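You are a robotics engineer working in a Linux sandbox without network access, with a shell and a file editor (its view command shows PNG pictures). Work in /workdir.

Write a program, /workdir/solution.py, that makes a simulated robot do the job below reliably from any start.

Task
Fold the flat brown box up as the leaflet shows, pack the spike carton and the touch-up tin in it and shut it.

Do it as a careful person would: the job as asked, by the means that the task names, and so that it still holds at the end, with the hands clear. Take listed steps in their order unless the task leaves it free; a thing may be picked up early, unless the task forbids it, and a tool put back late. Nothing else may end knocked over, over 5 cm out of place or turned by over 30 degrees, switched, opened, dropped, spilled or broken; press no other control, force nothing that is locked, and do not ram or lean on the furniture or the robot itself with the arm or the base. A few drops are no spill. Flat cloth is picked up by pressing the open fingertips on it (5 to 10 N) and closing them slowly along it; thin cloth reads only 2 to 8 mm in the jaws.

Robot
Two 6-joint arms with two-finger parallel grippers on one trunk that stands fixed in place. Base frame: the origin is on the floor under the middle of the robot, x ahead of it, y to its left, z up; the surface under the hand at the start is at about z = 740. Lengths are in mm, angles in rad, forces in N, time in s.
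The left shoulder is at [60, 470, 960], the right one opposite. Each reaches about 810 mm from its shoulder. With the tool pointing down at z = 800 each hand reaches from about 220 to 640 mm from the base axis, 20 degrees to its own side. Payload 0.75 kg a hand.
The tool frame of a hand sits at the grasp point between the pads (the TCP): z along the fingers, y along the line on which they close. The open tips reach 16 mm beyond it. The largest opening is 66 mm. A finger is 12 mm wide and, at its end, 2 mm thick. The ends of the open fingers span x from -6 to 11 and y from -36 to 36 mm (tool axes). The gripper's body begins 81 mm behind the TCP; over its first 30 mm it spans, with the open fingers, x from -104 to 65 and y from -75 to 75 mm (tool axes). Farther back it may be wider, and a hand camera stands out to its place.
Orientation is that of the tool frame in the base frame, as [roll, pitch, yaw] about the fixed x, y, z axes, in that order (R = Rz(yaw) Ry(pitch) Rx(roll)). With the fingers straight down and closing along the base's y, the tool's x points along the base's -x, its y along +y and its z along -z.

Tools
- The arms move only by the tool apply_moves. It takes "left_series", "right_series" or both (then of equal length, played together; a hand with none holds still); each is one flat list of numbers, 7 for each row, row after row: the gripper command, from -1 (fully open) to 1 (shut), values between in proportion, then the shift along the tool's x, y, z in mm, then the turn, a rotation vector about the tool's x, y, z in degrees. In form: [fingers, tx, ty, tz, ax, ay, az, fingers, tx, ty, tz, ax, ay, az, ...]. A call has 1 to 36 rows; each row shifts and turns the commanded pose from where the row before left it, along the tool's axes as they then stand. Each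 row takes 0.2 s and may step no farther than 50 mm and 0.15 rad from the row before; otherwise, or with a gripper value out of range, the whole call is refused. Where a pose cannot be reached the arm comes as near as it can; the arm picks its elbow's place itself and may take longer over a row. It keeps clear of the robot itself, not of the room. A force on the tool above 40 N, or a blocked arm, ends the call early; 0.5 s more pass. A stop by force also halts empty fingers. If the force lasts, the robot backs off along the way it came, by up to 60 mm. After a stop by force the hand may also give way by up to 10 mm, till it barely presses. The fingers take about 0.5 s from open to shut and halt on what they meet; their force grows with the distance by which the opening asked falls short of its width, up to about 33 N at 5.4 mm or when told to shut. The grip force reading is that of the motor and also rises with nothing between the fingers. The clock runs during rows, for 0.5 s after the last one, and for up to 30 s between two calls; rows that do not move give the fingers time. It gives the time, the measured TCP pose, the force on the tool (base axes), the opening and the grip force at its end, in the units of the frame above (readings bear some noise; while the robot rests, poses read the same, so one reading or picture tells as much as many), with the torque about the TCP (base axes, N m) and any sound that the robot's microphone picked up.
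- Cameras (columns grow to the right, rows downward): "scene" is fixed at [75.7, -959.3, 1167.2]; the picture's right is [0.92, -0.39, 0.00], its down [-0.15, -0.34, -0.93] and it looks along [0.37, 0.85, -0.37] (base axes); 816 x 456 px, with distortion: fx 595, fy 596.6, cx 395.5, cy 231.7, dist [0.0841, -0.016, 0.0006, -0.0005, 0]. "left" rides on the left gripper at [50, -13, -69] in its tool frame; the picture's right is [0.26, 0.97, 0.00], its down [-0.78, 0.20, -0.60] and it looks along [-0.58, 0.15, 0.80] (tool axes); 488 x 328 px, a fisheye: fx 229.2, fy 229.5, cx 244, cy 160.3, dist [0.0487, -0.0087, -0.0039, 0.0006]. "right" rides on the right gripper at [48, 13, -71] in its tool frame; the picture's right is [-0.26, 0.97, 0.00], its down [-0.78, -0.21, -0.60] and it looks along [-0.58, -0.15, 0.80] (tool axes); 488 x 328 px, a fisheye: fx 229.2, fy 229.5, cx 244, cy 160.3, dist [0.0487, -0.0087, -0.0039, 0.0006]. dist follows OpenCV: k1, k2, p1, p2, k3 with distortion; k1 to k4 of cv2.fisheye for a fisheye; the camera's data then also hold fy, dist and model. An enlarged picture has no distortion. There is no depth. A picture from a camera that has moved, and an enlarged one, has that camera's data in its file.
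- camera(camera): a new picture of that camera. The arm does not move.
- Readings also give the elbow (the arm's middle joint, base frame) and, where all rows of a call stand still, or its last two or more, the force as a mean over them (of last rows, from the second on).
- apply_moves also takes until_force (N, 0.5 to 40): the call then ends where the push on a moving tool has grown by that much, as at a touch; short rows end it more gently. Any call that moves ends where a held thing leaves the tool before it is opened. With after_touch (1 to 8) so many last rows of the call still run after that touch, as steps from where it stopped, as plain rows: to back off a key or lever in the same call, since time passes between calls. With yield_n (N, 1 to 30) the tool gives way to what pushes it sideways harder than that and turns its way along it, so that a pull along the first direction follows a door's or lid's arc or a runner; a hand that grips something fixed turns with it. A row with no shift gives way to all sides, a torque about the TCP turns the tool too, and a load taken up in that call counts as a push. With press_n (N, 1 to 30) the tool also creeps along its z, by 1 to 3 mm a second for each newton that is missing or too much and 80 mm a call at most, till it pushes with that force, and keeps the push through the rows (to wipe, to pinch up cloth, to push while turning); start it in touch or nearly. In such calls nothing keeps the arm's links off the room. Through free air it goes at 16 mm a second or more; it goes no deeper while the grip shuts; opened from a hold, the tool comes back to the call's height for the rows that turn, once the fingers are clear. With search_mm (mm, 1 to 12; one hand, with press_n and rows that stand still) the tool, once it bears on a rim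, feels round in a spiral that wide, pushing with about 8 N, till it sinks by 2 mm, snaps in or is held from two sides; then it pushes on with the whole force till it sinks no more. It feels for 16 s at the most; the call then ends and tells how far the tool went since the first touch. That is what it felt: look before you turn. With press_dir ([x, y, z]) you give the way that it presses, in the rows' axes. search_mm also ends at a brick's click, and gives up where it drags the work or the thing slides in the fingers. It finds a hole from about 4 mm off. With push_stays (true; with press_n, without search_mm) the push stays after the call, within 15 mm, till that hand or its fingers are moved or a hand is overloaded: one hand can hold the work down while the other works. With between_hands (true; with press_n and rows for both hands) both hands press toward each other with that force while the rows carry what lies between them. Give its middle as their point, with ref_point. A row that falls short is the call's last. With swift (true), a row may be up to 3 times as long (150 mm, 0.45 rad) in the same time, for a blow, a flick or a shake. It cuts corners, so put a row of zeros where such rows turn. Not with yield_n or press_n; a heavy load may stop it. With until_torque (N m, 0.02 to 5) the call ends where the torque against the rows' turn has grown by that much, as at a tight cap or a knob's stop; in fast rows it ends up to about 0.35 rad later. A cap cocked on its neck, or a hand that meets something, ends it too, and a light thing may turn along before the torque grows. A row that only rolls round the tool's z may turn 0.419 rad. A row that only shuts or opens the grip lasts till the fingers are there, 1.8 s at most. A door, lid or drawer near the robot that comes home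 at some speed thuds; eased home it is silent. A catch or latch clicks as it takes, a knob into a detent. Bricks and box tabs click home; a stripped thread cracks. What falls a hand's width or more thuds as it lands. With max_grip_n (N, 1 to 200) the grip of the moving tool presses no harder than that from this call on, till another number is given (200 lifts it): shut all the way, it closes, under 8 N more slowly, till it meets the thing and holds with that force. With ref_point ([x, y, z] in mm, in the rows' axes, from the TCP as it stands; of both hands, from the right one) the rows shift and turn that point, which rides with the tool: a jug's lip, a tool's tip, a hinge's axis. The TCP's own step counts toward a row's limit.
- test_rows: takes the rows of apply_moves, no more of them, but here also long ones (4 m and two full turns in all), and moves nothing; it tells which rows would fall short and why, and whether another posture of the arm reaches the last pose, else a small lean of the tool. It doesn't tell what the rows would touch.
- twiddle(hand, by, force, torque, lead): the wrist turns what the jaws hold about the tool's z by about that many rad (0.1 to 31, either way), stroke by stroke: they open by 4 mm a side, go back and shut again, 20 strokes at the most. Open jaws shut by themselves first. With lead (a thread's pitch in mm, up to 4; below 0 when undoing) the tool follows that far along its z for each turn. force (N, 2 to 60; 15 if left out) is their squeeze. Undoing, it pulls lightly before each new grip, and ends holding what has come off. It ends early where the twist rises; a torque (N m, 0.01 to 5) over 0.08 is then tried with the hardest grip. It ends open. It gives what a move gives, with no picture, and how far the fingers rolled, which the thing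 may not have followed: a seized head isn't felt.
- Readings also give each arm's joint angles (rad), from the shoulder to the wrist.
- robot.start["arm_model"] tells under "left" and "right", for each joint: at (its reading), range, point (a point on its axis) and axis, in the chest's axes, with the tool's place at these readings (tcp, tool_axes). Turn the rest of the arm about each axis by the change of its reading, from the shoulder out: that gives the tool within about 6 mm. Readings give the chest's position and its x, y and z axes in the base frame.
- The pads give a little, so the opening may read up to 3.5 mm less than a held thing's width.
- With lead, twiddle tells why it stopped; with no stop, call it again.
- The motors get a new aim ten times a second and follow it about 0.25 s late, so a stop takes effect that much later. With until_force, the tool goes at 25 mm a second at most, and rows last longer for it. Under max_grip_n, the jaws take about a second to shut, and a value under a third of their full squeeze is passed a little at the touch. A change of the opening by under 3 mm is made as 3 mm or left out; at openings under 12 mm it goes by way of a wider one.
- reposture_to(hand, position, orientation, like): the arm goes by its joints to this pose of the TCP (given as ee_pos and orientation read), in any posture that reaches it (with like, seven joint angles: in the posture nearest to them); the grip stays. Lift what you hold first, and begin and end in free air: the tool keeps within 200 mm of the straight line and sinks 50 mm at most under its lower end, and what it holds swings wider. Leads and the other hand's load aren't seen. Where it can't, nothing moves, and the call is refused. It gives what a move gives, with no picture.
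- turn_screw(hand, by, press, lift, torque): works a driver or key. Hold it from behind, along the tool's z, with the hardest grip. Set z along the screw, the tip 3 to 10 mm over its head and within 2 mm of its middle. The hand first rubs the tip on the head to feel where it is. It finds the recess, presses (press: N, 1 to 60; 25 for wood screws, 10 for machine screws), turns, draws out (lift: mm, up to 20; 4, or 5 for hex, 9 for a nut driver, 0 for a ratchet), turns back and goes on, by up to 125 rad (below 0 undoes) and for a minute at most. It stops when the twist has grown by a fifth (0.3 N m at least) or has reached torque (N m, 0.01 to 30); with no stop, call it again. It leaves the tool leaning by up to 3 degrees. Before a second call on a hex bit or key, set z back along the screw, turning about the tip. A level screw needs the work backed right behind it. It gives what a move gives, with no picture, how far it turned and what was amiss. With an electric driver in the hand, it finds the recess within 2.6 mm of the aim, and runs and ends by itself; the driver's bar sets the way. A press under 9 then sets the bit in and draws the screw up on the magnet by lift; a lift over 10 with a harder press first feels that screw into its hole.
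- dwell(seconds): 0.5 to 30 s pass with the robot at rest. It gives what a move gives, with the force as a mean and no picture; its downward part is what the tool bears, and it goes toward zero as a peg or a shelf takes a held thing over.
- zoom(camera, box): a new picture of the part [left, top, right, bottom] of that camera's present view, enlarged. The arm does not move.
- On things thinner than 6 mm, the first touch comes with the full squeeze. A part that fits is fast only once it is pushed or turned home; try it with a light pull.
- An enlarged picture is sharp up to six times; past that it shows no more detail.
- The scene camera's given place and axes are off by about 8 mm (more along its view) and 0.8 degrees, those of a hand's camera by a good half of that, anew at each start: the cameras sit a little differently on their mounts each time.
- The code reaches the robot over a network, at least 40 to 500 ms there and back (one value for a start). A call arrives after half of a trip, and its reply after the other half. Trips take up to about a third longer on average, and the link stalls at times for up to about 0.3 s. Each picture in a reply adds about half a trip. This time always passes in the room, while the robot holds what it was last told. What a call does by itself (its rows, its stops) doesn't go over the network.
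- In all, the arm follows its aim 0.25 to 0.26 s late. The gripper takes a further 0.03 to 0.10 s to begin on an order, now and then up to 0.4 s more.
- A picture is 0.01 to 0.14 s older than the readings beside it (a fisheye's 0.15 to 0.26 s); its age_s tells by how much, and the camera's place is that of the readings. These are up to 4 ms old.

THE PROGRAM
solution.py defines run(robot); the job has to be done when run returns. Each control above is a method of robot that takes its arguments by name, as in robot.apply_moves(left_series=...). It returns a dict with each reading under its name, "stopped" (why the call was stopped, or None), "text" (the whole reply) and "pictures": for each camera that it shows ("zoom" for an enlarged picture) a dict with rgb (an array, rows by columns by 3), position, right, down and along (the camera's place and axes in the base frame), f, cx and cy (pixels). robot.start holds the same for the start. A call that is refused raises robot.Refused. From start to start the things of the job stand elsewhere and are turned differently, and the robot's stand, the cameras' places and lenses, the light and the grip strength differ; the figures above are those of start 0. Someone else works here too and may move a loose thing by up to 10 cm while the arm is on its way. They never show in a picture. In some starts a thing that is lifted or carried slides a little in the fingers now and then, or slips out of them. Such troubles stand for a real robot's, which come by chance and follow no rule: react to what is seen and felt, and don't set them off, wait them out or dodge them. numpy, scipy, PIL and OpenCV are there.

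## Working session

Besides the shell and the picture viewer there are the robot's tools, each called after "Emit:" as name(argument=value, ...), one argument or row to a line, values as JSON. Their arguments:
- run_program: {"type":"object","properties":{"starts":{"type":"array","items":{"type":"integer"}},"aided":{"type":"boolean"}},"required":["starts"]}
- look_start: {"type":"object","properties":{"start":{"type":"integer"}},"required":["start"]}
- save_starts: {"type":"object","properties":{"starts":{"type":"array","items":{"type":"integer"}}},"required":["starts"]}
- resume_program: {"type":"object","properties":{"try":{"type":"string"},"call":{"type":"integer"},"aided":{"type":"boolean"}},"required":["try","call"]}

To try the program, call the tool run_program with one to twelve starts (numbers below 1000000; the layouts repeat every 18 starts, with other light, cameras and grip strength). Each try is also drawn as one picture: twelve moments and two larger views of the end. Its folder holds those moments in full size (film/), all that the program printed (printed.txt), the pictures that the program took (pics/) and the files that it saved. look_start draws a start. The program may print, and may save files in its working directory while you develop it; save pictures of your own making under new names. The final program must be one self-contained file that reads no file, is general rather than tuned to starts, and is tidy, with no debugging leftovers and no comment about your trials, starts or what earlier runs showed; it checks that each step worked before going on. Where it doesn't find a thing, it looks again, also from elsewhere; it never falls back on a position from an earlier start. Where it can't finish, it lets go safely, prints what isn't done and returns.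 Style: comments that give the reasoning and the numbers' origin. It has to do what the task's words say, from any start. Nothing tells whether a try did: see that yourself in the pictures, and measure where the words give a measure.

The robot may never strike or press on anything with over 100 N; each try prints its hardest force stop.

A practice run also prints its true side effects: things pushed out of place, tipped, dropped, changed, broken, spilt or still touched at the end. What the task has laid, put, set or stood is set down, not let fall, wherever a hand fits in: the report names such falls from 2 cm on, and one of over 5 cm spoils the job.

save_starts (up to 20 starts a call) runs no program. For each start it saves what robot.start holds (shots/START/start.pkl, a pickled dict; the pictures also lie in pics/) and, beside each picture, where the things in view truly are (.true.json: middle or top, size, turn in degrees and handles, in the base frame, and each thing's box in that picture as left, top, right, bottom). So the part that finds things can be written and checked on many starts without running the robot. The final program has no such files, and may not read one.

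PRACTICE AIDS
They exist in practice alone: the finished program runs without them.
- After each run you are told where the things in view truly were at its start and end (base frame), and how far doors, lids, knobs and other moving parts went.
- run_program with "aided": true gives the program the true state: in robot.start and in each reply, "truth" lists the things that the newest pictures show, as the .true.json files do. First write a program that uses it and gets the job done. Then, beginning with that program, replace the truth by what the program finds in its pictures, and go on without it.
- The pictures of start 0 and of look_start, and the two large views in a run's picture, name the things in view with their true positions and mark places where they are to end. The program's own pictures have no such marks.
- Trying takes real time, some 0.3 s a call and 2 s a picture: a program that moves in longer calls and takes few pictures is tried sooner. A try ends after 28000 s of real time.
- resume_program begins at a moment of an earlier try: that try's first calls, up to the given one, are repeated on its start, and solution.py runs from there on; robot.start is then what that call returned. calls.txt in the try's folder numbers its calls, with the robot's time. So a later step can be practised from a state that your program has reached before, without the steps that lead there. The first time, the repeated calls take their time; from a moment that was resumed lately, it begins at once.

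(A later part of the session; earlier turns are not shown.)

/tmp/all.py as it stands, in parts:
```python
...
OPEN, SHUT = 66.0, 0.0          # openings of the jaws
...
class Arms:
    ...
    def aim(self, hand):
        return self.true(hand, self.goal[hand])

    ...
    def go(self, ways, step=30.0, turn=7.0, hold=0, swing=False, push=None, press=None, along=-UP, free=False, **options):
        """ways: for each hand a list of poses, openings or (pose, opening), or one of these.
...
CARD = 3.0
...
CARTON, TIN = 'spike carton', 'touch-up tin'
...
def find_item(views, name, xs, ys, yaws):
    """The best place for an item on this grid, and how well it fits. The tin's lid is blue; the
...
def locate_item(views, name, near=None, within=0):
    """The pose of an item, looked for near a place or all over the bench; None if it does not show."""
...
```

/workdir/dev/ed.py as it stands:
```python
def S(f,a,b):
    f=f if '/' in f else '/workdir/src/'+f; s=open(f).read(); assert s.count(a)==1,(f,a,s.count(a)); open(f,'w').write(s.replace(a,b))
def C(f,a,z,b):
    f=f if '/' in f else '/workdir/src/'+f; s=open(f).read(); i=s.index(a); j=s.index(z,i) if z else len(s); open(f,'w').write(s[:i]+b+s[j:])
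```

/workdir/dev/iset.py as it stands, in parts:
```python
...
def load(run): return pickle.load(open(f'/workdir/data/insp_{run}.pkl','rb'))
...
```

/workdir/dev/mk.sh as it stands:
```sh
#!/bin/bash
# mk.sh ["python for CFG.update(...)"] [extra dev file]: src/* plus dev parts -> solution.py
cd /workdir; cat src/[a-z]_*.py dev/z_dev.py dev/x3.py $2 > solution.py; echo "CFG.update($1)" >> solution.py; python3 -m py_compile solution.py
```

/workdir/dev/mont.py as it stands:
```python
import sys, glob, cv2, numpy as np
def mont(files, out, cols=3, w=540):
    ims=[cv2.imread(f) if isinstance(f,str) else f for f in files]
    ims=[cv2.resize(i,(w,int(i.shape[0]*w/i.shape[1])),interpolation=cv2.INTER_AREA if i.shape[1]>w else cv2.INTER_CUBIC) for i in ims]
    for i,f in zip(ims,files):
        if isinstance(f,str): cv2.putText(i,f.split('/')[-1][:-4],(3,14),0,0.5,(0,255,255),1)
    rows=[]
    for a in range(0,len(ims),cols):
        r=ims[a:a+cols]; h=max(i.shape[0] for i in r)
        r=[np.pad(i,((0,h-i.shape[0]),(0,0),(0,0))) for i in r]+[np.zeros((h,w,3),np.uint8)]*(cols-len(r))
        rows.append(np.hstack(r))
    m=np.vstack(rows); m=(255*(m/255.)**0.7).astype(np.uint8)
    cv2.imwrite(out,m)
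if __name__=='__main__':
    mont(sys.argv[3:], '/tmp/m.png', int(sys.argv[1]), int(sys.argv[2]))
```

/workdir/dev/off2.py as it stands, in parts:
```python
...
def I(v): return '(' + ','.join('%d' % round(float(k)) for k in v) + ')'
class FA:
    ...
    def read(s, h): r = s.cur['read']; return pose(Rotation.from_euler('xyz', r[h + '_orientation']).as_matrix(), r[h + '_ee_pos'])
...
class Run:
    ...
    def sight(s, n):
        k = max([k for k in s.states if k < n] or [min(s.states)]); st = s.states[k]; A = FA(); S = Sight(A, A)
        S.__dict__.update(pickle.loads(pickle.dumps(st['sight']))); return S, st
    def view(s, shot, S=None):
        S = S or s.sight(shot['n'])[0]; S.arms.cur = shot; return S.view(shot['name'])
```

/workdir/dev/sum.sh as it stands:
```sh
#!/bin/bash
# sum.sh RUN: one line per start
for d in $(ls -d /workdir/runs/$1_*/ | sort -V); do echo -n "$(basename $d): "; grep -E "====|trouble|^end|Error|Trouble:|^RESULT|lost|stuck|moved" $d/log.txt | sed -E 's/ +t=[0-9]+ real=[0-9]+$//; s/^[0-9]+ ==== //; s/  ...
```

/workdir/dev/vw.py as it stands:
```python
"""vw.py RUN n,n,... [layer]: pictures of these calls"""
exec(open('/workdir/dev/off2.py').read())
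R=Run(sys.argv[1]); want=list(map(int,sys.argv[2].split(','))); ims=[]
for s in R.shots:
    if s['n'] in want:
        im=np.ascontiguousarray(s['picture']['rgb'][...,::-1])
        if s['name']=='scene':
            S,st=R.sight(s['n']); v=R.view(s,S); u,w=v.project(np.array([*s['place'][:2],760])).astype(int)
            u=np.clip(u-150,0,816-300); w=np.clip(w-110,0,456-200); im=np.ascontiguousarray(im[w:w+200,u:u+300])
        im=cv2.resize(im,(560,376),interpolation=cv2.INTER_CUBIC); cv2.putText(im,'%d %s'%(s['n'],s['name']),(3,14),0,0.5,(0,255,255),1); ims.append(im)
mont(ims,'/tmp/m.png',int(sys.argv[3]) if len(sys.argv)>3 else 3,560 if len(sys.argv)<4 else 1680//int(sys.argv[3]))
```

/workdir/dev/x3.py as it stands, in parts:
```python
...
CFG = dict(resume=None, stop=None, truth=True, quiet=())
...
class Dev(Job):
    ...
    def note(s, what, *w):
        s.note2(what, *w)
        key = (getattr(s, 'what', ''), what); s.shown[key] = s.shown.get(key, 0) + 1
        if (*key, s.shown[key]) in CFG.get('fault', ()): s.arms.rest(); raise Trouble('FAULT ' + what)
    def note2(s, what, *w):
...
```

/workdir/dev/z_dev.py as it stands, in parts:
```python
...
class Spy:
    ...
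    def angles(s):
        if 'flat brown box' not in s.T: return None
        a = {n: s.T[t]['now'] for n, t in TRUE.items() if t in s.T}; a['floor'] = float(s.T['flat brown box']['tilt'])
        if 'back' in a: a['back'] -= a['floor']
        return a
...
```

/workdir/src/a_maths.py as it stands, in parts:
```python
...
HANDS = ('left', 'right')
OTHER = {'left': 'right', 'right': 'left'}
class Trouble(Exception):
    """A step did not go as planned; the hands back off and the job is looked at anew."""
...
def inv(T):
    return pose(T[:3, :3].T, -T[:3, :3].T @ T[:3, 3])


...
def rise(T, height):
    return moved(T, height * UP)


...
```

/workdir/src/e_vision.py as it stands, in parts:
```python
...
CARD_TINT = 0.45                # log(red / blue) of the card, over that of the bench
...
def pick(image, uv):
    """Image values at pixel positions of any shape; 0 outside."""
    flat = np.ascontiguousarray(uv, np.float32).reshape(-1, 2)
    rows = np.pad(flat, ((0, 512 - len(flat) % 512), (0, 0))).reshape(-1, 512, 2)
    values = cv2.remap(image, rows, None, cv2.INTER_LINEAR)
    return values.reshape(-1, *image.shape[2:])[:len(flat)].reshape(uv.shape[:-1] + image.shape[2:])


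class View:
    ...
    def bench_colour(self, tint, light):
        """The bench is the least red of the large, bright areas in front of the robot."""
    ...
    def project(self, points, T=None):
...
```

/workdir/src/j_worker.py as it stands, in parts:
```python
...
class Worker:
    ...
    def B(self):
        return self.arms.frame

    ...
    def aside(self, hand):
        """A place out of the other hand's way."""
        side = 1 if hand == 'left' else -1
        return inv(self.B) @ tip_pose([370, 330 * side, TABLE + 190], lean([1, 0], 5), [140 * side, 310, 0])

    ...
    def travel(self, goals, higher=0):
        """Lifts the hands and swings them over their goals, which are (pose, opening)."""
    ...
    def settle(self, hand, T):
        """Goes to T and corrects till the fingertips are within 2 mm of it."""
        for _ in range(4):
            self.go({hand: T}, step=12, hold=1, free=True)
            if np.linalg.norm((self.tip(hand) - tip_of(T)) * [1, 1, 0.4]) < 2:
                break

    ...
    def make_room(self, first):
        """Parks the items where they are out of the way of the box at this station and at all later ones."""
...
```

```bash
cd /workdir; dev/sum.sh 089 | sed 's/near;far;be.;be.;fe.;fe.;front bent;front wall;tabs;back wall;wing.;wing.;flap;lid up;tabs again/OK../'; for d in runs/089_*; do echo -n "$d "; python3 - $d <<'E'
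import pickle,sys,numpy as np
r=pickle.load(open(sys.argv[1]+'/rec.pkl','rb'))[-1]
p=r['place']; c,s=np.cos(np.radians(p[2])),np.sin(np.radians(p[2]))
for k,t in r['items'].items():
    q=np.array(t.get('centre',t.get('top'))); d=q[:2]-p[:2]; print(k[-3:],round(c*d[0]+s*d[1]),round(-s*d[0]+c*d[1]),round(q[2]),end='; ')
print({k:round(v) for k,v in r['angles'].items() if k in('lid','flap','back','wing+','wing-')})
E
done
```

```text
089_start74: OK..;carton;tin;lid shut;RESULT The box is packed and shut.;end n=534;
089_start75: OK..;carton;tin;lid shut;RESULT The box is packed and shut.;end n=504;
089_start79: OK..;carton;tin;lid shut;RESULT The box is packed and shut.;end n=551;
089_start80: near;48 trouble the box is not where it was;near;far;be-;be+;fe-;fe+;front bent;front wall;tabs;back wall;wing-;wing+;449 trouble (right hand):  40 N ;wing+;flap;lid up;tabs again;carton;tin;lid shut;RESULT The box is packed and shut.;end n=641;
089_start81: OK..;carton;tin;496 trouble (left hand): the held thing left the tool; the commanded pose is now the measu;tin;lid shut;RESULT The box is packed and shut.;end n=568;
089_start82: OK..;carton;467 trouble the carton is not where it was;carton;492 trouble the carton is not where it was;carton;tin;579 trouble the tin is not where it was;tin;lid shut;RESULT The box is packed and shut.;end n=648;
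089_start83: OK..;carton;tin;lid shut;RESULT The box is packed and shut.;end n=556;
089_start84: OK..;carton;tin;lid shut;RESULT The box is packed and shut.;end n=530;
089_start85: near;81 moved carton (575,175,-35);81 moved tin (511,161,0);far;be+;be-;fe+;fe-;front bent;front wall;tabs;back wall;wing+;wing-;flap;lid up;tabs again;carton;tin;lid shut;RESULT The box is packed and shut.;end n=590;
089_start87: near;34 trouble the tin is not where it was;near;OK..;carton;tin;lid shut;RESULT The box is packed and shut.;end n=607;
089_start88: OK..;carton;tin;lid shut;RESULT The box is packed and shut.;end n=539;
089_start89: OK..;carton;tin;lid shut;RESULT The box is packed and shut.;end n=572;
runs/089_start74 ton -26 18 753; tin 35 12 753; {'back': 88, 'lid': 94, 'flap': 85, 'wing+': 99, 'wing-': 98}
runs/089_start75 ton -27 16 753; tin 35 10 753; {'back': 88, 'lid': 95, 'flap': 85, 'wing+': 98, 'wing-': 98}
runs/089_start79 ton 24 12 753; tin -38 12 753; {'back': 88, 'lid': 95, 'flap': 85, 'wing+': 98, 'wing-': 99}
runs/089_start80 ton 29 17 753; tin -36 11 753; {'back': 88, 'lid': 95, 'flap': 85, 'wing+': 100, 'wing-': 98}
runs/089_start81 ton 23 7 753; tin -36 8 753; {'back': 88, 'lid': 94, 'flap': 85, 'wing+': 98, 'wing-': 99}
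runs/089_start82 ton -25 19 753; tin 38 17 753; {'back': 88, 'lid': 95, 'flap': 85, 'wing+': 99, 'wing-': 98}
runs/089_start83 ton -28 15 753; tin 36 15 753; {'back': 88, 'lid': 95, 'flap': 85, 'wing+': 99, 'wing-': 98}
runs/089_start84 ton 25 9 753; tin -38 18 753; {'back': 88, 'lid': 95, 'flap': 85, 'wing+': 98, 'wing-': 99}
runs/089_start85 ton 25 11 753; tin -32 11 753; {'back': 88, 'lid': 95, 'flap': 85, 'wing+': 98, 'wing-': 98}
runs/089_start87 ton 25 10 753; tin -35 11 753; {'back': 88, 'lid': 95, 'flap': 85, 'wing+': 98, 'wing-': 98}
runs/089_start88 ton -22 15 753; tin 35 17 753; {'back': 88, 'lid': 95, 'flap': 85, 'wing+': 100, 'wing-': 99}
runs/089_start89 ton 33 16 753; tin -39 13 753; {'back': 88, 'lid': 94, 'flap': 86, 'wing+': 99, 'wing-': 99}
```

```bash
cd /workdir; grep -B8 -A16 "^496 trouble" runs/089_start81/log.txt | cut -c1-200; echo ------; grep -B12 -A5 "^48 trouble" runs/089_start80/log.txt | cut -c1-200;  grep -B6 -A4 "^449 trouble" runs/089_start80/log.txt | cut -c1-200; echo -----; sed -n 2,34p runs/089_start85/log.txt | cut -c1-200
```

```text
479 ==== touch-up tin  t=1051 real=912
479 plan m=18 left | 
479 carry touch-up tin L(25,13,85)(-1,1,0) w60 f(-1,1,-4) (441,12,150) | 
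485 item touch-up tin (247,220,0) | 
490 item touch-up tin (247,220,0) | 
493 felt L(152,-198,8)(-3,2,0) w66 f(0,-1,2) | 
495 grip L(153,-198,7)(-2,2,-1) w52 f(-2,2,0) | tin(247,221,751,0,0)
496 trouble stopped in row 11 (left hand): the held thing left the tool; the commanded pose is now the measured one | tin(308,168,750,0,0)
511 items (381,14,-88) (309,162,0) | 
511 look survey 1.00/1582 err(1,-4,0) d(-1,0,0) [] be--4 | 
515 look all 1.00/636 err(1,-4,0) d(0,0,0) [] be--4 | 
AGAIN Once more, touch-up tin: stopped in row 11 (left hand): the held thing left the tool; the commanded pose is now the measured one

515 ==== touch-up tin  t=1111 real=960
515 plan m=16 left | 
515 carry touch-up tin L(-3,-164,156)(1,-1,-4) w66 f(5,-4,-1) (441,12,0) | 
520 item touch-up tin (309,164,0) | 
523 item touch-up tin (308,164,0) | 
526 felt L(95,-147,2)(1,-1,0) w66 f(0,-1,2) | 
528 grip L(95,-148,2)(0,-2,-1) w52 f(0,0,0) | 
531 down L(-37,9,5)(0,-3,0) w52 f(0,0,5) | tin(440,20,753,0,0)
534 item touch-up tin (439,13,0) | 

534 ==== lid shut  t=1150 real=983
------
24 down L(404,144,12)(1,-2,0) w50 f(3,-8,7) | ton(595,129,750,90,1)
27 item spike carton (599,118,88) | 
27 park touch-up tin 7.7 -166.2 | 
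27 carry touch-up tin R(-75,-15,192)(-4,0,2) w66 f(2,-1,-1) (215,-335,180) | 
31 item touch-up tin (356,103,0) | 
35 item touch-up tin (356,103,0) | 
38 felt R(224,306,2)(-1,-1,0) w66 f(-11,-5,12) | 
40 grip R(225,307,4)(0,1,0) w52 f(-7,-2,3) | 
43 down R(-188,95,10)(0,2,0) w52 f(2,2,5) | box(412,-343,73)d(-54,-54,29) tin(211,-332,753,0,0)
46 item touch-up tin (207,-334,0) | 
46 slide (415,-50,14) (55,170) (0,-110) | 
48 look left 0.30/140 err(-1,72,-29) d(-1,-1,0) | 
48 trouble the box is not where it was | 
63 items (597,127,90) (206,-335,0) | 
63 look survey 1.00/808 err(-5,-3,0) d(-56,-52,29) [] | 
67 look all 1.00/478 err(-3,-3,0) d(1,-3,0) [] | 
AGAIN Once more, near side: the box is not where it was

440 plan m=7 left along(82,247) side-12 flip-1 | 
442 look left 1.00/83 err(1,-1,0) d(0,-1,0) WT+8 IW-7 be+-4 | 
445 hold R(-18,241,7)(0,-6,0) w0 f(-2,-4,24) | 
446 level 3.6 | 
447 edge L(97,247,11)(1,3,0) w66 f(15,-4,5) | 
448 push L(96,247,13)(3,3,2) w66 f(26,-2,-3) | W+=2
449 trouble stopped in row 22 (right hand): the force on the tool passed its limit at 40 N (the readings are from after the stop); the commanded pose is now the measured one | W+=22 box(399,-124,0)d(0
464 items (601,129,88) (225,-469,0) | 
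464 look survey 0.97/1423 err(0,-2,0) d(-1,-3,0) [W+=0] WT+7 IW-7 fe+-4 W+-22 | 
468 look all 1.00/432 err(2,0,0) d(1,2,0) [W+=16] WT+8 IW-7 be+-4 W+-6 | 
AGAIN Once more, wing+: stopped in row 22 (right hand): the force on the tool passed its limit at 40 N (the readings are from after the stop); the commanded pose is now the measured one
-----
10 items (506,62,-10) (386,116,0) | 
begin (506,-244,162) {'ton': '(506,62,-10)', 'tin': '(386,116,0)'} | 

10 ==== near side  t=11 real=18
10 park spike carton 15.5 -74.9 | 
10 carry spike carton L(255,-300,169)(1,1,0) w66 f(-6,4,0) (570,145,0) | 
14 item spike carton (506,62,-10) | 
16 item spike carton (508,62,-10) | 
19 felt L(95,-295,-3)(5,-2,0) w65 f(12,-6,9) | 
21 grip L(93,-292,-3)(3,0,-1) w49 f(5,-3,1) | 
24 down L(56,-391,-4)(-1,0,0) w49 f(5,-3,4) | ton(566,144,750,0,0)
27 item spike carton (571,143,-2) | 
27 park touch-up tin 3.3 -109.6 | 
27 carry touch-up tin L(57,-391,74)(1,0,-3) w60 f(0,0,-3) (595,65,120) | 
32 item touch-up tin (387,116,0) | 
37 item touch-up tin (387,117,0) | 
41 felt L(219,-303,9)(-3,1,0) w66 f(3,-2,3) | 
43 grip L(218,-303,10)(-4,2,-1) w52 f(3,-1,0) | tin(386,119,751,0,0)
46 down L(4,-318,9)(-3,1,0) w52 f(3,-1,5) | tin(591,65,751,0,0)
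49 item touch-up tin (596,64,0) | 
49 slide (480,-148,162) (0,20) | 
51 look right 1.00/109 err(9,0,0) d(0,1,0) | 
55 slid R(27,-2,3)(5,3,0) w0 f(2,8,9) | box(488,-222,162)d(16,-19,0)
56 slid R(44,-29,3)(3,4,0) w0 f(2,9,11) | box(482,-195,163)d(14,-24,1)
57 slid R(63,-57,3)(4,4,0) w0 f(2,9,9) | box(475,-167,163)d(15,-25,0)
65 look all 0.99/652 err(7,-1,0) d(-8,11,2) [] | box(476,-161,164)d(1,-6,1)
65 slide (415,-50,-166) (0,-170) (0,110) | 
67 look left 0.85/74 err(7,0,0) d(1,-1,0) | 
71 slid L(44,-191,5)(-15,5,0) w0 f(-9,7,12) R(11,97,4)(-4,15,0) w0 f(1,9,14) | box(466,-140,167)d(15,-17,3) tin(530,81,750,0,0)
72 slid L(99,-219,4)(-22,0,0) w0 f(-9,5,14) R(24,64,4)(-6,17,0) w0 f(2,11,15) | box(450,-103,174)d(24,-32,7) ton(567,155,750,-11,0) tin(524,110,751,0,0)
73 slid L(155,-234,4)(-24,-1,0) w0 f(-9,4,17) R(31,34,4)(-12,22,0) w0 f(1,14,15) | box(438,-73,-180)d(15,-29,6) ton(572,171,750,-30,0) tin(513,145,750,0,0)
81 look all 0.97/644 err(6,-1,0) d(-22,20,-12) [] | box(435,-63,-178)d(3,-10,2) ton(573,177,750,-37,0) tin(507,162,750,0,0)
81 moved spike carton (575,175,-35) | 
```

```bash
cd /workdir; grep -A60 "==== spike carton" runs/089_start82/log.txt | grep -v "^$\|look\|plan" | cut -c1-170 | head -56; echo ----; sed -n 2,32p runs/089_start87/log.txt | cut -c1-170
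```

```text
461 ==== spike carton  t=1005 real=904
461 carry spike carton L(-3,169,223)(1,0,-3) w66 f(-5,4,-2) (382,-10,89) | 
467 item spike carton None | 
467 trouble the spike carton is not where it was | 
482 items (575,221,92) (653,254,0) | 
AGAIN Once more, spike carton: the spike carton is not where it was
486 ==== spike carton  t=1046 real=945
486 carry spike carton L(-4,164,239)(-1,-2,18) w66 f(-5,5,-1) (382,-10,89) | 
492 item spike carton None | 
492 trouble the spike carton is not where it was | 
507 items (575,220,90) (653,253,0) | 
AGAIN Once more, spike carton: the spike carton is not where it was
511 ==== spike carton  t=1087 real=982
516 grip R(87,-30,35)(2,0,0) w2 f(-5,-4,3) | box(412,-27,-1)d(1,0,1)
538 items (575,221,90) (654,255,0) | 
547 grip R(85,-30,35)(0,0,0) w2 f(-6,-3,2) | 
554 carry spike carton L(0,176,217)(0,-2,-4) w66 f(-5,4,-1) (376,-9,91) | 
560 item spike carton (573,217,92) | 
563 item spike carton (573,217,92) | 
566 felt L(171,233,2)(-3,1,0) w65 f(-6,3,9) | 
568 grip L(171,232,3)(-3,0,0) w49 f(0,-1,2) | 
571 down L(-27,13,7)(-1,4,0) w49 f(-2,3,8) | box(405,-26,1)d(0,-1,1) ton(380,-6,753,90,1)
574 item spike carton (376,-7,88) | 
574 ==== touch-up tin  t=1226 real=1086
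574 carry touch-up tin L(-26,11,86)(1,2,-1) w60 f(1,-1,-4) (437,-8,0) | 
579 item touch-up tin None | 
579 trouble the touch-up tin is not where it was | 
594 items (378,-3,90) (655,254,0) | 
AGAIN Once more, touch-up tin: the touch-up tin is not where it was
598 ==== touch-up tin  t=1262 real=1115
598 carry touch-up tin L(3,161,222)(0,-5,2) w66 f(-6,6,-1) (438,-9,0) | 
601 item touch-up tin (653,250,0) | 
603 item touch-up tin (653,250,0) | 
606 felt L(254,267,4)(-2,0,0) w66 f(-10,3,10) | 
608 grip L(256,267,4)(-1,0,-1) w52 f(-2,1,3) | 
611 down L(38,13,9)(0,1,0) w52 f(-1,1,6) | tin(443,-9,754,0,0)
614 item touch-up tin (444,-9,0) | box(406,-28,0)d(1,-2,-1)
614 ==== lid shut  t=1299 real=1136
619 ready R(-1,-89,41)(-1,-2,-1) w0 f(-4,-2,2) L(26,297,61)(-1,-2,3) w64 f(1,0,2) | 
621 close L(36,76,81)(9,6,0) w64 f(-4,6,4) | BW=90 L=28 be+=90 be-=90 box(407,-32,-1)d(1,-4,-1) ton(383,-11,753,88,0) tin(445,-15,753,0,0)
622 close L(29,56,65)(2,-1,3) w64 f(-2,5,4) | L=55 box(405,-32,0)d(-2,0,1) ton(380,-12,753,89,0)
623 up R(2,-79,124)(2,-1,-1) w0 f(-4,-4,2) L(27,55,65)(0,-2,3) w64 f(-2,4,3) | LF=74 box(403,-34,0)d(-2,-2,0) tin(441,-17,753,0,0)
624 tuck R(1,-73,111)(1,0,1) w0 f(-3,-5,3) L(26,52,63)(-1,-5,0) w64 f(0,2,3) | L=59 LF=93
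625 tuck R(-2,-64,105)(-2,2,0) w0 f(-5,-6,3) L(24,52,63)(-3,-5,0) w64 f(4,0,3) | BW=88 L=62 LF=109
626 tuck R(-2,-59,99)(-2,3,1) w0 f(-4,-6,1) L(23,53,61)(-4,-4,0) w64 f(4,0,3) | BW=86 L=67 LF=118 ton(377,-13,753,89,0)
627 tuck R(-5,-59,84)(-5,5,0) w0 f(2,-1,2) L(22,53,60)(-5,-4,5) w64 f(-2,3,4) | L=69
628 tuck R(-1,-69,70)(-1,-2,-2) w0 f(2,-1,2) L(22,51,52)(-5,-6,1) w64 f(-1,1,6) | L=77 LF=106 box(401,-31,-1)d(-2,3,-1) tin(439,-14,753,0,0)
629 tuck R(-2,-69,61)(-2,-1,0) w0 f(-3,-4,2) L(25,56,45)(-2,0,-1) w64 f(-3,2,5) | L=84 LF=92 box(403,-24,-1)d(2,7,0) ton(379,-4,753,88,0) tin(441,-8,753,0,0)
630 let go R(11,-94,67)(11,-8,1) w0 f(6,3,-5) L(35,66,43)(8,9,-4) w65 f(-4,2,5) | BW=87 L=86 box(409,-19,-2)d(6,5,-1) ton(385,1,753,88,0) tin(447,-3,753,0,0)
633 press R(-1,-50,58)(0,-3,0) w0 f(1,0,4) | L=92 LF=87
634 press R(-1,-50,52)(-1,-3,0) w0 f(-3,-2,7) | L=95 LF=85
RESULT The box is packed and shut.
DONE 
end n=648 t=1392 real=1213
----
10 items (366,151,54) (298,-16,0) | 
begin (476,-130,137) {'ton': '(366,151,54)', 'tin': '(298,-16,0)'} | 

10 ==== near side  t=9 real=20
10 park spike carton 18.2 -100.0 | 
10 carry spike carton L(257,-93,166)(1,0,-1) w66 f(-8,0,0) (545,165,120) | 
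13 item spike carton (367,152,54) | 
15 item spike carton (366,150,54) | 
19 felt L(273,-129,1)(1,-1,0) w66 f(-1,0,2) | 
21 grip L(273,-129,1)(1,-1,-1) w49 f(-1,1,1) | 
24 down L(148,-264,1)(-2,-2,0) w49 f(5,1,7) | ton(543,173,750,120,1)
27 item spike carton (548,167,120) | 
27 park touch-up tin 18.3 -103.8 | 
27 carry touch-up tin L(150,-263,76)(0,-1,-5) w60 f(-4,-1,-4) (235,145,0) | 
32 item touch-up tin (298,-17,0) | 
34 item touch-up tin None | tin(259,56,750,0,0)
34 trouble the touch-up tin is not where it was | 
49 items (545,166,120) (261,51,0) | 
49 look survey 1.00/1244 err(1,-7,0) d(-1,1,0) [] | 
53 look all 1.00/600 err(0,-6,0) d(1,0,0) [] | 
AGAIN Once more, near side: the touch-up tin is not where it was

53 ==== near side  t=76 real=75
53 park touch-up tin 19.0 -30.3 | 
53 carry touch-up tin L(167,-97,160)(1,1,-1) w66 f(11,0,-1) (235,145,0) | 
56 item touch-up tin (262,50,0) | 
60 item touch-up tin (262,50,0) | 
63 felt L(281,15,1)(1,0,0) w66 f(1,0,2) | 
65 grip L(280,16,1)(0,1,-1) w52 f(-3,0,1) | 
68 down L(368,-37,1)(4,-1,0) w52 f(1,0,6) | tin(229,152,751,0,0)
71 item touch-up tin (233,146,0) | 
```

```bash
cd /workdir; python3 dev/vw.py 089_start82 467,492,560,579,601,603; cat > /tmp/t2.py <<'E'
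exec(open('/workdir/dev/off2.py').read())
R=Run('089_start82')
for s in R.shots:
    if s['n'] in (467,492,560,563,579,601,603):
        v=R.view(s); name=CARTON if s['n']<570 else TIN; near=np.array([575,220] if name==CARTON else [654,254])
        for within in 120,30:
            xs,ys=(k+np.arange(-within,within+1,4.0) for k in near)
            sc,p=find_item([v],name,xs,ys,range(0,360,10)); print(s['n'],within,round(float(sc),2),I(p),end=' | ')
        uv=v.project(np.array([*near,760.]))
        print(I(uv),'tint %.2f light %.2f'%(pick(v.tint,uv[None])[0],pick(v.light,uv[None])[0]),v.bench,v.bench_colour(v.tint*CARD_TINT+v.bench[0],v.light+v.bench[1]))
E
python3 /tmp/t2.py
```

```text
467 120 0.45 (575,216,90) | 467 30 0.4 (577,218,90) | (262,4) tint -0.14 light 0.14 (np.float32(0.31789887), np.float32(5.006898)) (np.float32(0.3016137), np.float32(5.045669))
492 120 0.43 (575,216,90) | 492 30 0.41 (577,218,90) | (261,2) tint -0.13 light 0.06 (np.float32(0.31789887), np.float32(5.006898)) (np.float32(0.30170786), np.float32(5.0309644))
560 120 0.86 (575,216,90) | 560 30 0.8 (573,218,90) | (224,119) tint -0.10 light 0.02 (np.float32(0.31789887), np.float32(5.006898)) (np.float32(0.32146826), np.float32(4.8340178))
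563 120 0.87 (575,216,90) | 563 30 0.8 (573,218,90) | (227,134) tint -0.11 light -0.04 (np.float32(0.31789887), np.float32(5.006898)) (np.float32(0.32267272), np.float32(4.8013287))
579 120 0.22 (666,258,0) | 579 30 0.21 (656,252,0) | Traceback (most recent call last):
  File "/tmp/t2.py", line 10, in <module>
    print(I(uv),'tint %.2f light %.2f'%(pick(v.tint,uv[None])[0],pick(v.light,uv[None])[0]),v.bench,v.bench_colour(v.tint*CARD_TINT+v.bench[0],v.light+v.bench[1]))
                                                                                                    ~~~~~~~~~~~~~~^^^^^^^^^^^^^^^^^^^^^^^^^^^^^^^^^^^^^^^^^^^^^^^^
  File "/tmp/all.py", line 488, in bench_colour
    bright = lights > np.percentile(lights, 80) - 0.6
                      ~~~~~~~~~~~~~^^^^^^^^^^^^
    return _quantile_unchecked(
        a, q, axis, out, overwrite_input, method, keepdims, weights)
    return _ureduce(a,
                    func=_quantile_ureduce_func,
    ...<5 lines>...
                    overwrite_input=overwrite_input,
                    method=method)
    r = func(a, **kwargs)
    result = _quantile(arr,
                       quantiles=q,
    ...<2 lines>...
                       out=out,
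                       weights=wgt)
    slices_having_nans = np.isnan(arr[-1, ...])
                                  ~~~^^^^^^^^^
IndexError: index -1 is out of bounds for axis 0 with size 0
```

View /tmp/m.png

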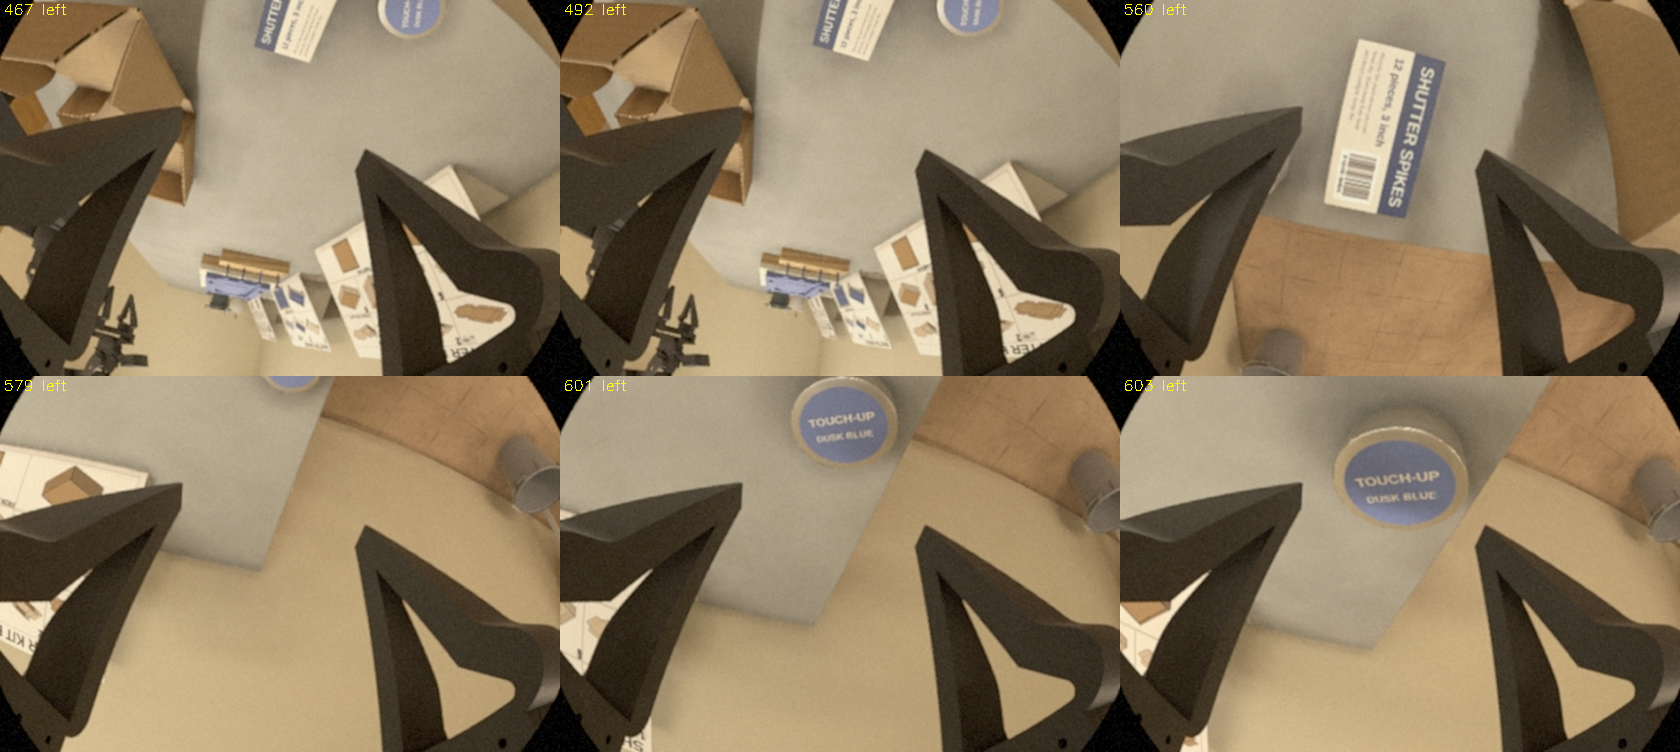

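```bash
cd /workdir; cat > /tmp/e.py <<'E'
exec(open('/workdir/dev/ed.py').read())
S('a_maths.py',"MISHAPS = Trouble, ValueError   # a picture that shows nothing of what is sought leaves nothing to reckon with",
 "# A picture that shows nothing of what is sought leaves nothing to reckon with, which numpy reports thus.\nMISHAPS = Trouble, ValueError, IndexError")
C('j_worker.py',"        # From here an item's place","    # ---- moving\n","""        self.watch(views)

    def watch(self, views):
        \"\"\"Whether someone has moved an item, by up to 100 mm. From afar its place is good to about 15 mm only.\"\"\"
        found = {name: locate_item(views, name, T[:3, 3], 112) for name, T in self.items.items()}
        found = {name: T for name, T in found.items() if T is not None and np.linalg.norm((T - self.items[name])[:2, 3]) > 22}
        self.note('moved' if found else '', *found, *found.values())
        self.items.update(found)
        return bool(found)

""")
S('j_worker.py',"""next(iter(spots)))
""","""next(iter(spots)))
        if not self.tried and self.watch([self.sight.view(name) for name in (*HANDS, 'scene')]):
            raise Trouble('an item has been moved')
""")
S('j_worker.py',"""            self.travel({hand: (inv(self.B) @ rise(way[0] @ grip, 75), OPEN), OTHER[hand]: (self.aside(OTHER[hand]), OPEN)})
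            self.settle(hand, self.aim(hand))
""","""            # From any higher, a leaning hand would have the item beyond the rim of its picture.
            above = inv(self.B) @ rise(way[0] @ grip, 65)
            self.travel({hand: (above, OPEN), OTHER[hand]: (self.aside(OTHER[hand]), OPEN)})
            self.settle(hand, above)
""")
S('j_worker.py',"""        self.go({hand: tools[1:-1]}, step=20, carrying=True, free=True)
""","""        # A press may leave the command 10 mm too deep. The lift measures that, before the item can drag anything along.
        self.go({hand: tools[1]}, step=12, hold=1, carrying=True, free=True)
        self.note('lift', hand)
        self.go({hand: tools[2:-1]}, step=20, carrying=True, free=True)
        self.note('there', hand)
""")
S('i_plan2.py',"TABLE + CARD).max(1) + 11","TABLE + CARD).max(1) + 15")
S('k_job.py',"""        if where != 'shut' and self.angles['back'] <= 10:
            self.make_room(where)
        for slides in range(6):
""","""        for slides in range(6):
            if where != 'shut' and self.angles['back'] < 10:
                self.make_room(where)
""")
S('/workdir/dev/x3.py',"        if what == 'travel' and w[0] >= 8: return\n","        if what == 'travel' and w[0] >= 8 or not what: return\n")
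E
python3 /tmp/e.py; sed -n 100,122p src/j_worker.py; cat dev/dry.sh; dev/mk.sh ""; timeout 500 dev/dry.sh 8,13,10 17,16,11 2>&1 | cut -c1-400 | tail -20
```

```text
        self.expected = {}

    def inspect(self, mm=4.0, deg=1.5):
        """Looks at what came of a step, from both ends of the box, which shows between the open fingers.

        mm, deg: how far the box may be from where it is thought to be."""
        where = placed(self.guesses()[0])
        middle = np.mean([xf(where[name], SPREAD[name]).mean(0) for name in self.expected or ['floor']], 0)
        x, y = np.clip(xf(self.B, [0, middle[1], 0])[:2], (350, -110), (420, 110))
        points, goals = self.obstacles(), {}
        for hand, side in zip(HANDS, (1, -1)):
            T = inv(self.B) @ tip_pose([x, y + 165 * side, TABLE + 160], -UP, [side, 0, 0])
            goals[hand] = self.over(hand, T, points, 130), OPEN
        self.travel(goals, 25)
        views = [self.sight.view(name) for name in (*HANDS, 'scene')]
        self.sight.loosen(mm, deg)
        self.measure(views, FAR if mm > 8 else NEAR)
        self.watch(views)

    def watch(self, views):
        """Whether someone has moved an item, by up to 100 mm. From afar its place is good to about 15 mm only."""
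        found = {name: locate_item(views, name, T[:3, 3], 112) for name, T in self.items.items()}
        found = {name: T for name, T in found.items() if T is not None and np.linalg.norm((T - self.items[name])[:2, 3]) > 22}
#!/bin/bash
cd /workdir; python3 dev/dry2.py $1 > /tmp/d1.txt 2>&1 & python3 dev/dry2.py $2 > /tmp/d2.txt 2>&1; wait; cat /tmp/d1.txt /tmp/d2.txt | sed -E 's/back ear/be/g; s/front ear/fe/g; s/ side//g; s/spike //; s/touch-up //; s/front bent/prise/; s/ \| /|/g' | tr '\n' ' ' | sed -E 's/ +calls ([0-9]+) rows [0-9]+ cpu ([0-9]+) / n\1 cpu\2\n/g'
8|near: park ton 4 TROUBLE tuple index out of range n0 cpu0
13|near: park ton 15 TROUBLE tuple index out of range n0 cpu0
10|near: park ton 17 TROUBLE tuple index out of range n0 cpu0
17|near: park ton 8 TROUBLE tuple index out of range n0 cpu0
16|near: park ton 16 TROUBLE tuple index out of range n0 cpu0
11|near: park ton 19 TROUBLE tuple index out of range n0 cpu0
```

```bash
cd /workdir; cat dev/dry2.py | cut -c1-220
```

```text
"""Dry run of the whole job with a perfect robot: planner margins and python errors. dry2.py START [v]"""
import sys, glob, pickle, time, json, traceback
for f_ in sorted(glob.glob('/workdir/src/[a-z]_*.py')): pass
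exec(compile(''.join(open(f).read() for f in sorted(glob.glob('/workdir/src/[a-z]_*.py'))), '/tmp/all.py', 'exec'))
open('/tmp/all.py','w').write(''.join(open(f).read() for f in sorted(glob.glob('/workdir/src/[a-z]_*.py'))))
def I(v): return '(' + ','.join('%d' % round(float(k)) for k in v) + ')'
locate_item = lambda *a: None
Sight.view = lambda s, name: None
class Fake:
    class Refused(Exception): pass
    def __init__(s, st): s.start = st; s.r = dict(st); s.n = 0; s.rows = 0
    def apply_moves(s, **k):
        s.n += 1; s.rows += len(k.get('left_series') or k['right_series']) // 7
        r = dict(s.r, text='', stopped=None)
        for h in HANDS:
            T = s.J.arms.goal[h]
            if k.get('press_n') == 3 and s.J.held and h + '_series' in k: T = rise(T, TABLE + 4 - tip_of(T)[2])
            r[h + '_ee_pos'] = T[:3, 3]; r[h + '_orientation'] = Rotation.from_matrix(T[:3, :3]).as_euler('xyz')
            r[h + '_gripper_width'] = s.J.held if s.J.held and s.J.arms.opening[h] == 0 else s.J.arms.opening[h]
        s.r = r; return r
class Dry(Job):
    held = 0; out = []; worst = 99
    def glance(s, hand): pass
    def begin(s): pass
    def clicked(s): return True
    def measure(s, *a): s.angles.update(s.expected); s.expected = {}
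    def steps(s):
        for step in Job.steps(s): s.what = step[0]; yield step
    def see_item(s, name, hand, within): s.held = ITEM_WIDTH[name] - 1; return 0
    def note(s, what, *w):
        if what == 'plan' and V and w[1]: s.out.append(str([k if isinstance(k, str) else (I(k.origin), k.side) if isinstance(k, Across) else I(tip_of(k)) + I(100 * k[:3, 2]) if isinstance(k, np.ndarray) and k.shape == (4
        if what == 'step':
            if s.worst < 3: s.out.append('EASE%.0f' % s.worst)
            s.worst = 99; s.out.append('\n  ' + s.what + ':' if V else '| ' + s.what + ':')
        elif what == 'travel' and w[0] < 5: s.out.append('TRAVEL%.0f' % w[0])
        elif what == 'plan': s.out.append('%.0f' % w[0])
        elif what == 'slide': s.out.append('slide%.0f%s' % (w[0], '' if len(w) == 4 else '(1)'))
        elif what == 'park': s.out.append('park %s %.0f' % (w[0][-3:], w[1]))
        elif what == 'carry': s.out.append('carry%.0f%s%s' % (w[1], w[2][0], I(w[3])))
        elif what == 'trouble': s.out.append('TROUBLE %s' % w[0]); raise SystemExit(' '.join(s.out))
    def fold(s, name, *a, **k):
        Job.fold(s, name, *a, **k); s.angles[name] = 62 if name == 'flap' else 93 if 'side' in name else 100
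        if 'side' in name: s.angles.update({e + name[-1]: -45 for e in ('front ear', 'back ear')})
    def ear(s, name): Job.ear(s, name); s.angles[name] = 80
    def prise(s): Job.prise(s); s.angles.update(front=22)
    def front(s): Job.front(s); s.angles.update(front=90, top=80, inner=100)
    def lock(s): Job.lock(s); s.angles.update(top=95, inner=85)
    def carry(s, *a): Job.carry(s, *a); s.held = 0
    def tip_tray(s): Job.tip_tray(s); s.angles.update(top=80, inner=100)
V = len(sys.argv) > 2; BM = pickle.load(open('/workdir/dev/benches.pkl', 'rb'))
for i in map(int, sys.argv[1].split(',')):
    st = pickle.load(open(f'/workdir/shots/{i}/start.pkl', 'rb')); T = {}
    for f in glob.glob(f'/workdir/shots/{i}/pics/*.true.json'): T.update({t['name']: t for t in json.load(open(f))['things']})
    R = Fake(st); J = R.J = Dry(R); J.out = []; t = time.time()
    send = J.arms.send
    def spy(commands, pressing, options, send=send, J=J):
        for row in commands:
            for h, (P, _) in row.items(): J.worst = min(J.worst, ease(h, P))
        send(commands, pressing, options)
    J.arms.send = spy
    b = T['flat brown box']; J.sight.suppose(on_table(*b['centre'][:2], b['yaw']))
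    J.items = {n: on_table(*T[n]['centre'][:2], T[n]['yaw']) for n in (CARTON, TIN)}
    x, y = np.meshgrid(BENCH_X, BENCH_Y, indexing='ij'); end = {13: 180, 17: 190, 8: 190}.get(i, 330)
    end = max(end, max(P[1, 3] for P in J.items.values()) + 45)
    free = (x > 215) & (x < 660) & (y < end) & ((y > -390) | (x < 480)) & (y > -520)
    J.bench = np.float32(5 * distance_transform_edt(np.pad(free, 1))[1:-1, 1:-1])
    if i % 18 in BM: J.bench, J.fixtures = BM[i % 18]
    try: J.work()
    except SystemExit: pass
    except Exception: print(traceback.format_exc()[-400:])
    print(i, ' '.join(J.out), '\n   calls', R.n, 'rows', R.rows, 'cpu %.0f' % (time.time() - t), flush=True)
```

```bash
cd /workdir; python3 - <<'E'
exec(open('/workdir/dev/ed.py').read())
S('/workdir/dev/dry2.py',"s.out.append('slide%.0f%s' % (w[0], '' if len(w) == 4 else '(1)'))","s.out.append('slide%d' % (len(w) - 1))")
S('/workdir/dev/dry2.py',"'carry%.0f%s%s' % (w[1], w[2][0], I(w[3]))","'carry%s%s' % (w[1][0], I(w[2]))")
E
timeout 560 dev/dry.sh 8,13,10,7,15,0 17,16,11,2,4,9 2>&1 | cut -c1-420 | tail -20
```

```text
The box is packed and shut. 8|near: park ton 4 carryl(595,120,90) park tin 7 carryr(220,-335,180) slide2 17|far: slide2 13|be-: 9|be+: slide2 29|fe-: 18|fe+: 18|prise: 35|front wall: 14|tabs: 30|back wall: slide2 20|wing-: 8|wing+: 8|flap: slide1 8|lid up:|tabs again: 34|carton: -0 carryl(426,-3,90)|tin: -1 carryr(365,-3,150)|lid shut: 32 n417 cpu18
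The box is packed and shut. 13|near: park ton 15 carryl(575,140,0) park tin 2 carryl(595,60,-30) slide1 slide2 17|far: slide2 13|be+: 20|be-: 23|fe+: 9|fe-: slide2 18|prise: 35|front wall: 14|tabs: 30|back wall: slide2 20|wing+: 8|wing-: 11|flap: 22|lid up:|tabs again: 34|carton: 11 carryl(374,3,-90)|tin: 12 carryl(435,3,180)|lid shut: 32 n417 cpu17
The box is packed and shut. 10|near: park ton 17 carryl(575,220,90) park tin 13 carryl(655,260,0) slide2 17|far: slide2 13|be-: 9|be+: slide2 29|fe-: 18|fe+: 18|prise: 35|front wall: 14|tabs: 30|back wall: slide2 20|wing-: 8|wing+: 10|flap: 22|lid up:|tabs again: 34|carton: 11 carryl(374,-3,90)|tin: 12 carryl(435,-3,0)|lid shut: 32 n407 cpu17
The box is packed and shut. 7|near: park ton 19 carryl(530,195,90) park tin 19 carryl(235,135,0) slide2 17|far: slide2 13|be+: 20|be-: 23|fe+: 9|fe-: slide2 18|prise: 35|front wall: 14|tabs: 30|back wall: slide2 20|wing+: 8|wing-: 11|flap: 22|lid up:|tabs again: 34|carton: 14 carryl(374,3,90)|tin: 11 carryl(435,3,150)|lid shut: 32 n407 cpu14
The box is packed and shut. 15|near: park ton 18 carryl(545,165,120) park tin 18 carryl(235,135,0) slide2 13|far: slide2 13|be+: 20|be-: 23|fe+: 9|fe-: slide2 18|prise: 35|front wall: 14|tabs: 30|back wall: slide2 20|wing+: 3|wing-: 11|flap: 22|lid up:|tabs again: 34|carton: 13 carryl(374,3,90)|tin: 11 carryl(435,3,150)|lid shut: 32 n408 cpu13
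The box is packed and shut. 0|near: park ton 19 carryl(545,160,120) park tin 11 carryl(625,185,0) slide2 17|far: slide2 13|be+: 20|be-: 23|fe+: 9|fe-: slide2 18|prise: 35|front wall: 14|tabs: 30|back wall: slide2 20|wing+: 8|wing-: 11|flap: 22|lid up:|tabs again: 34|carton: 13 carryl(374,3,90)|tin: 19 carryl(435,3,0)|lid shut: 32 n406 cpu15
The box is packed and shut. 17|near: park ton 8 carryl(575,135,0) park tin 14 carryl(240,130,30) slide2 11|far: slide2 13|be+: 20|be-: 23|fe+: 9|fe-: slide2 18|prise: 35|front wall: 14|tabs: 30|back wall: slide2 20|wing+: 0|wing-: 11|flap: 22|lid up:|tabs again: 34|carton: 10 carryl(374,3,-90)|tin: 15 carryl(435,3,150)|lid shut: 32 n406 cpu16
The box is packed and shut. 16|near: park ton 16 carryr(340,-345,-180) park tin 18 carryl(575,200,90) slide2 17|far: slide2 13|be-: 9|be+: slide2 29|fe-: 18|fe+: 18|prise: 35|front wall: 14|tabs: 30|back wall: slide2 20|wing-: 8|wing+: 11|flap: 8|lid up:|tabs again: 34|carton: 13 carryr(374,-3,90)|tin: 14 carryl(435,-3,180)|lid shut: 32 n406 cpu14
The box is packed and shut. 11|near: park ton 19 carryl(575,210,90) park tin 12 carryl(655,255,0) slide2 17|far: slide2 13|be-: 9|be+: slide2 29|fe-: 18|fe+: 18|prise: 35|front wall: 14|tabs: 30|back wall: slide2 20|wing-: 8|wing+: 8|flap: 22|lid up:|tabs again: 34|carton: 11 carryl(374,-3,90)|tin: 12 carryl(435,-3,0)|lid shut: 32 n406 cpu12
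The box is packed and shut. 2|near: park ton 18 carryl(575,225,-90) park tin 17 carryr(245,-295,150) slide2 17|far: slide2 13|be-: 9|be+: slide2 29|fe-: 18|fe+: 18|prise: 35|front wall: 14|tabs: 30|back wall: slide2 20|wing-: 8|wing+: 11|flap: 22|lid up:|tabs again: 34|carton: 11 carryl(374,-3,-90)|tin: 16 carryr(435,-3,30)|lid shut: 32 n406 cpu19
The box is packed and shut. 4|near: park tin 19 carryl(260,330,150) slide2 17|far: slide2 13|be-: 9|be+: slide2 29|fe-: 18|fe+: 18|prise: 35|front wall: 14|tabs: 30|back wall: slide2 20|wing-: 8|wing+: 11|flap: 22|lid up:|tabs again: 34|carton: 6 carryl(426,-3,90)|tin: 15 carryl(365,-3,30)|lid shut: 32 n392 cpu20
The box is packed and shut. 9|near: park ton 19 carryl(530,210,-90) park tin 19 carryl(255,240,0) slide2 17|far: slide2 13|be+: 20|be-: 23|fe+: 9|fe-: slide2 18|prise: 35|front wall: 14|tabs: 30|back wall: slide2 20|wing+: 8|wing-: 11|flap: 22|lid up:|tabs again: 34|carton: 14 carryl(374,3,-90)|tin: 17 carryl(435,3,0)|lid shut: 32 n406 cpu20
```

```bash
cd /workdir; sed -i "s/s.arms.rest(); raise Trouble('FAULT/raise Trouble('FAULT/" dev/x3.py; cat > /tmp/faults.py <<'E'
def hook(s):
    x=s.B[0,3]; y=s.B[1,3]
    if y>-20: CFG['fault']=[('near side','over',1),('back ear+','grip',1),('front bent','under',1),('front wall','pinch',1),('wing+','lifted',1),('spike carton','there',1),('lid shut','tuck',3)]
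    elif y>-100: CFG['fault']=[('far side','lifted',1),('front ear-','over',1),('front bent','raised',1),('front wall','.',8),('back wall','tray',4),('lid up','grip',1),('touch-up tin','lift',1),('lid shut','let go',1)]
    else: CFG['fault']=[('near side','slid',2),('front wall','.',14),('tabs','press',2),('back wall','tray',7),('flap','over',1),('touch-up tin','there',1),('lid shut','close',2)]
E
dev/mk.sh "hook=hook" /tmp/faults.py
```

```text
(no output)
```

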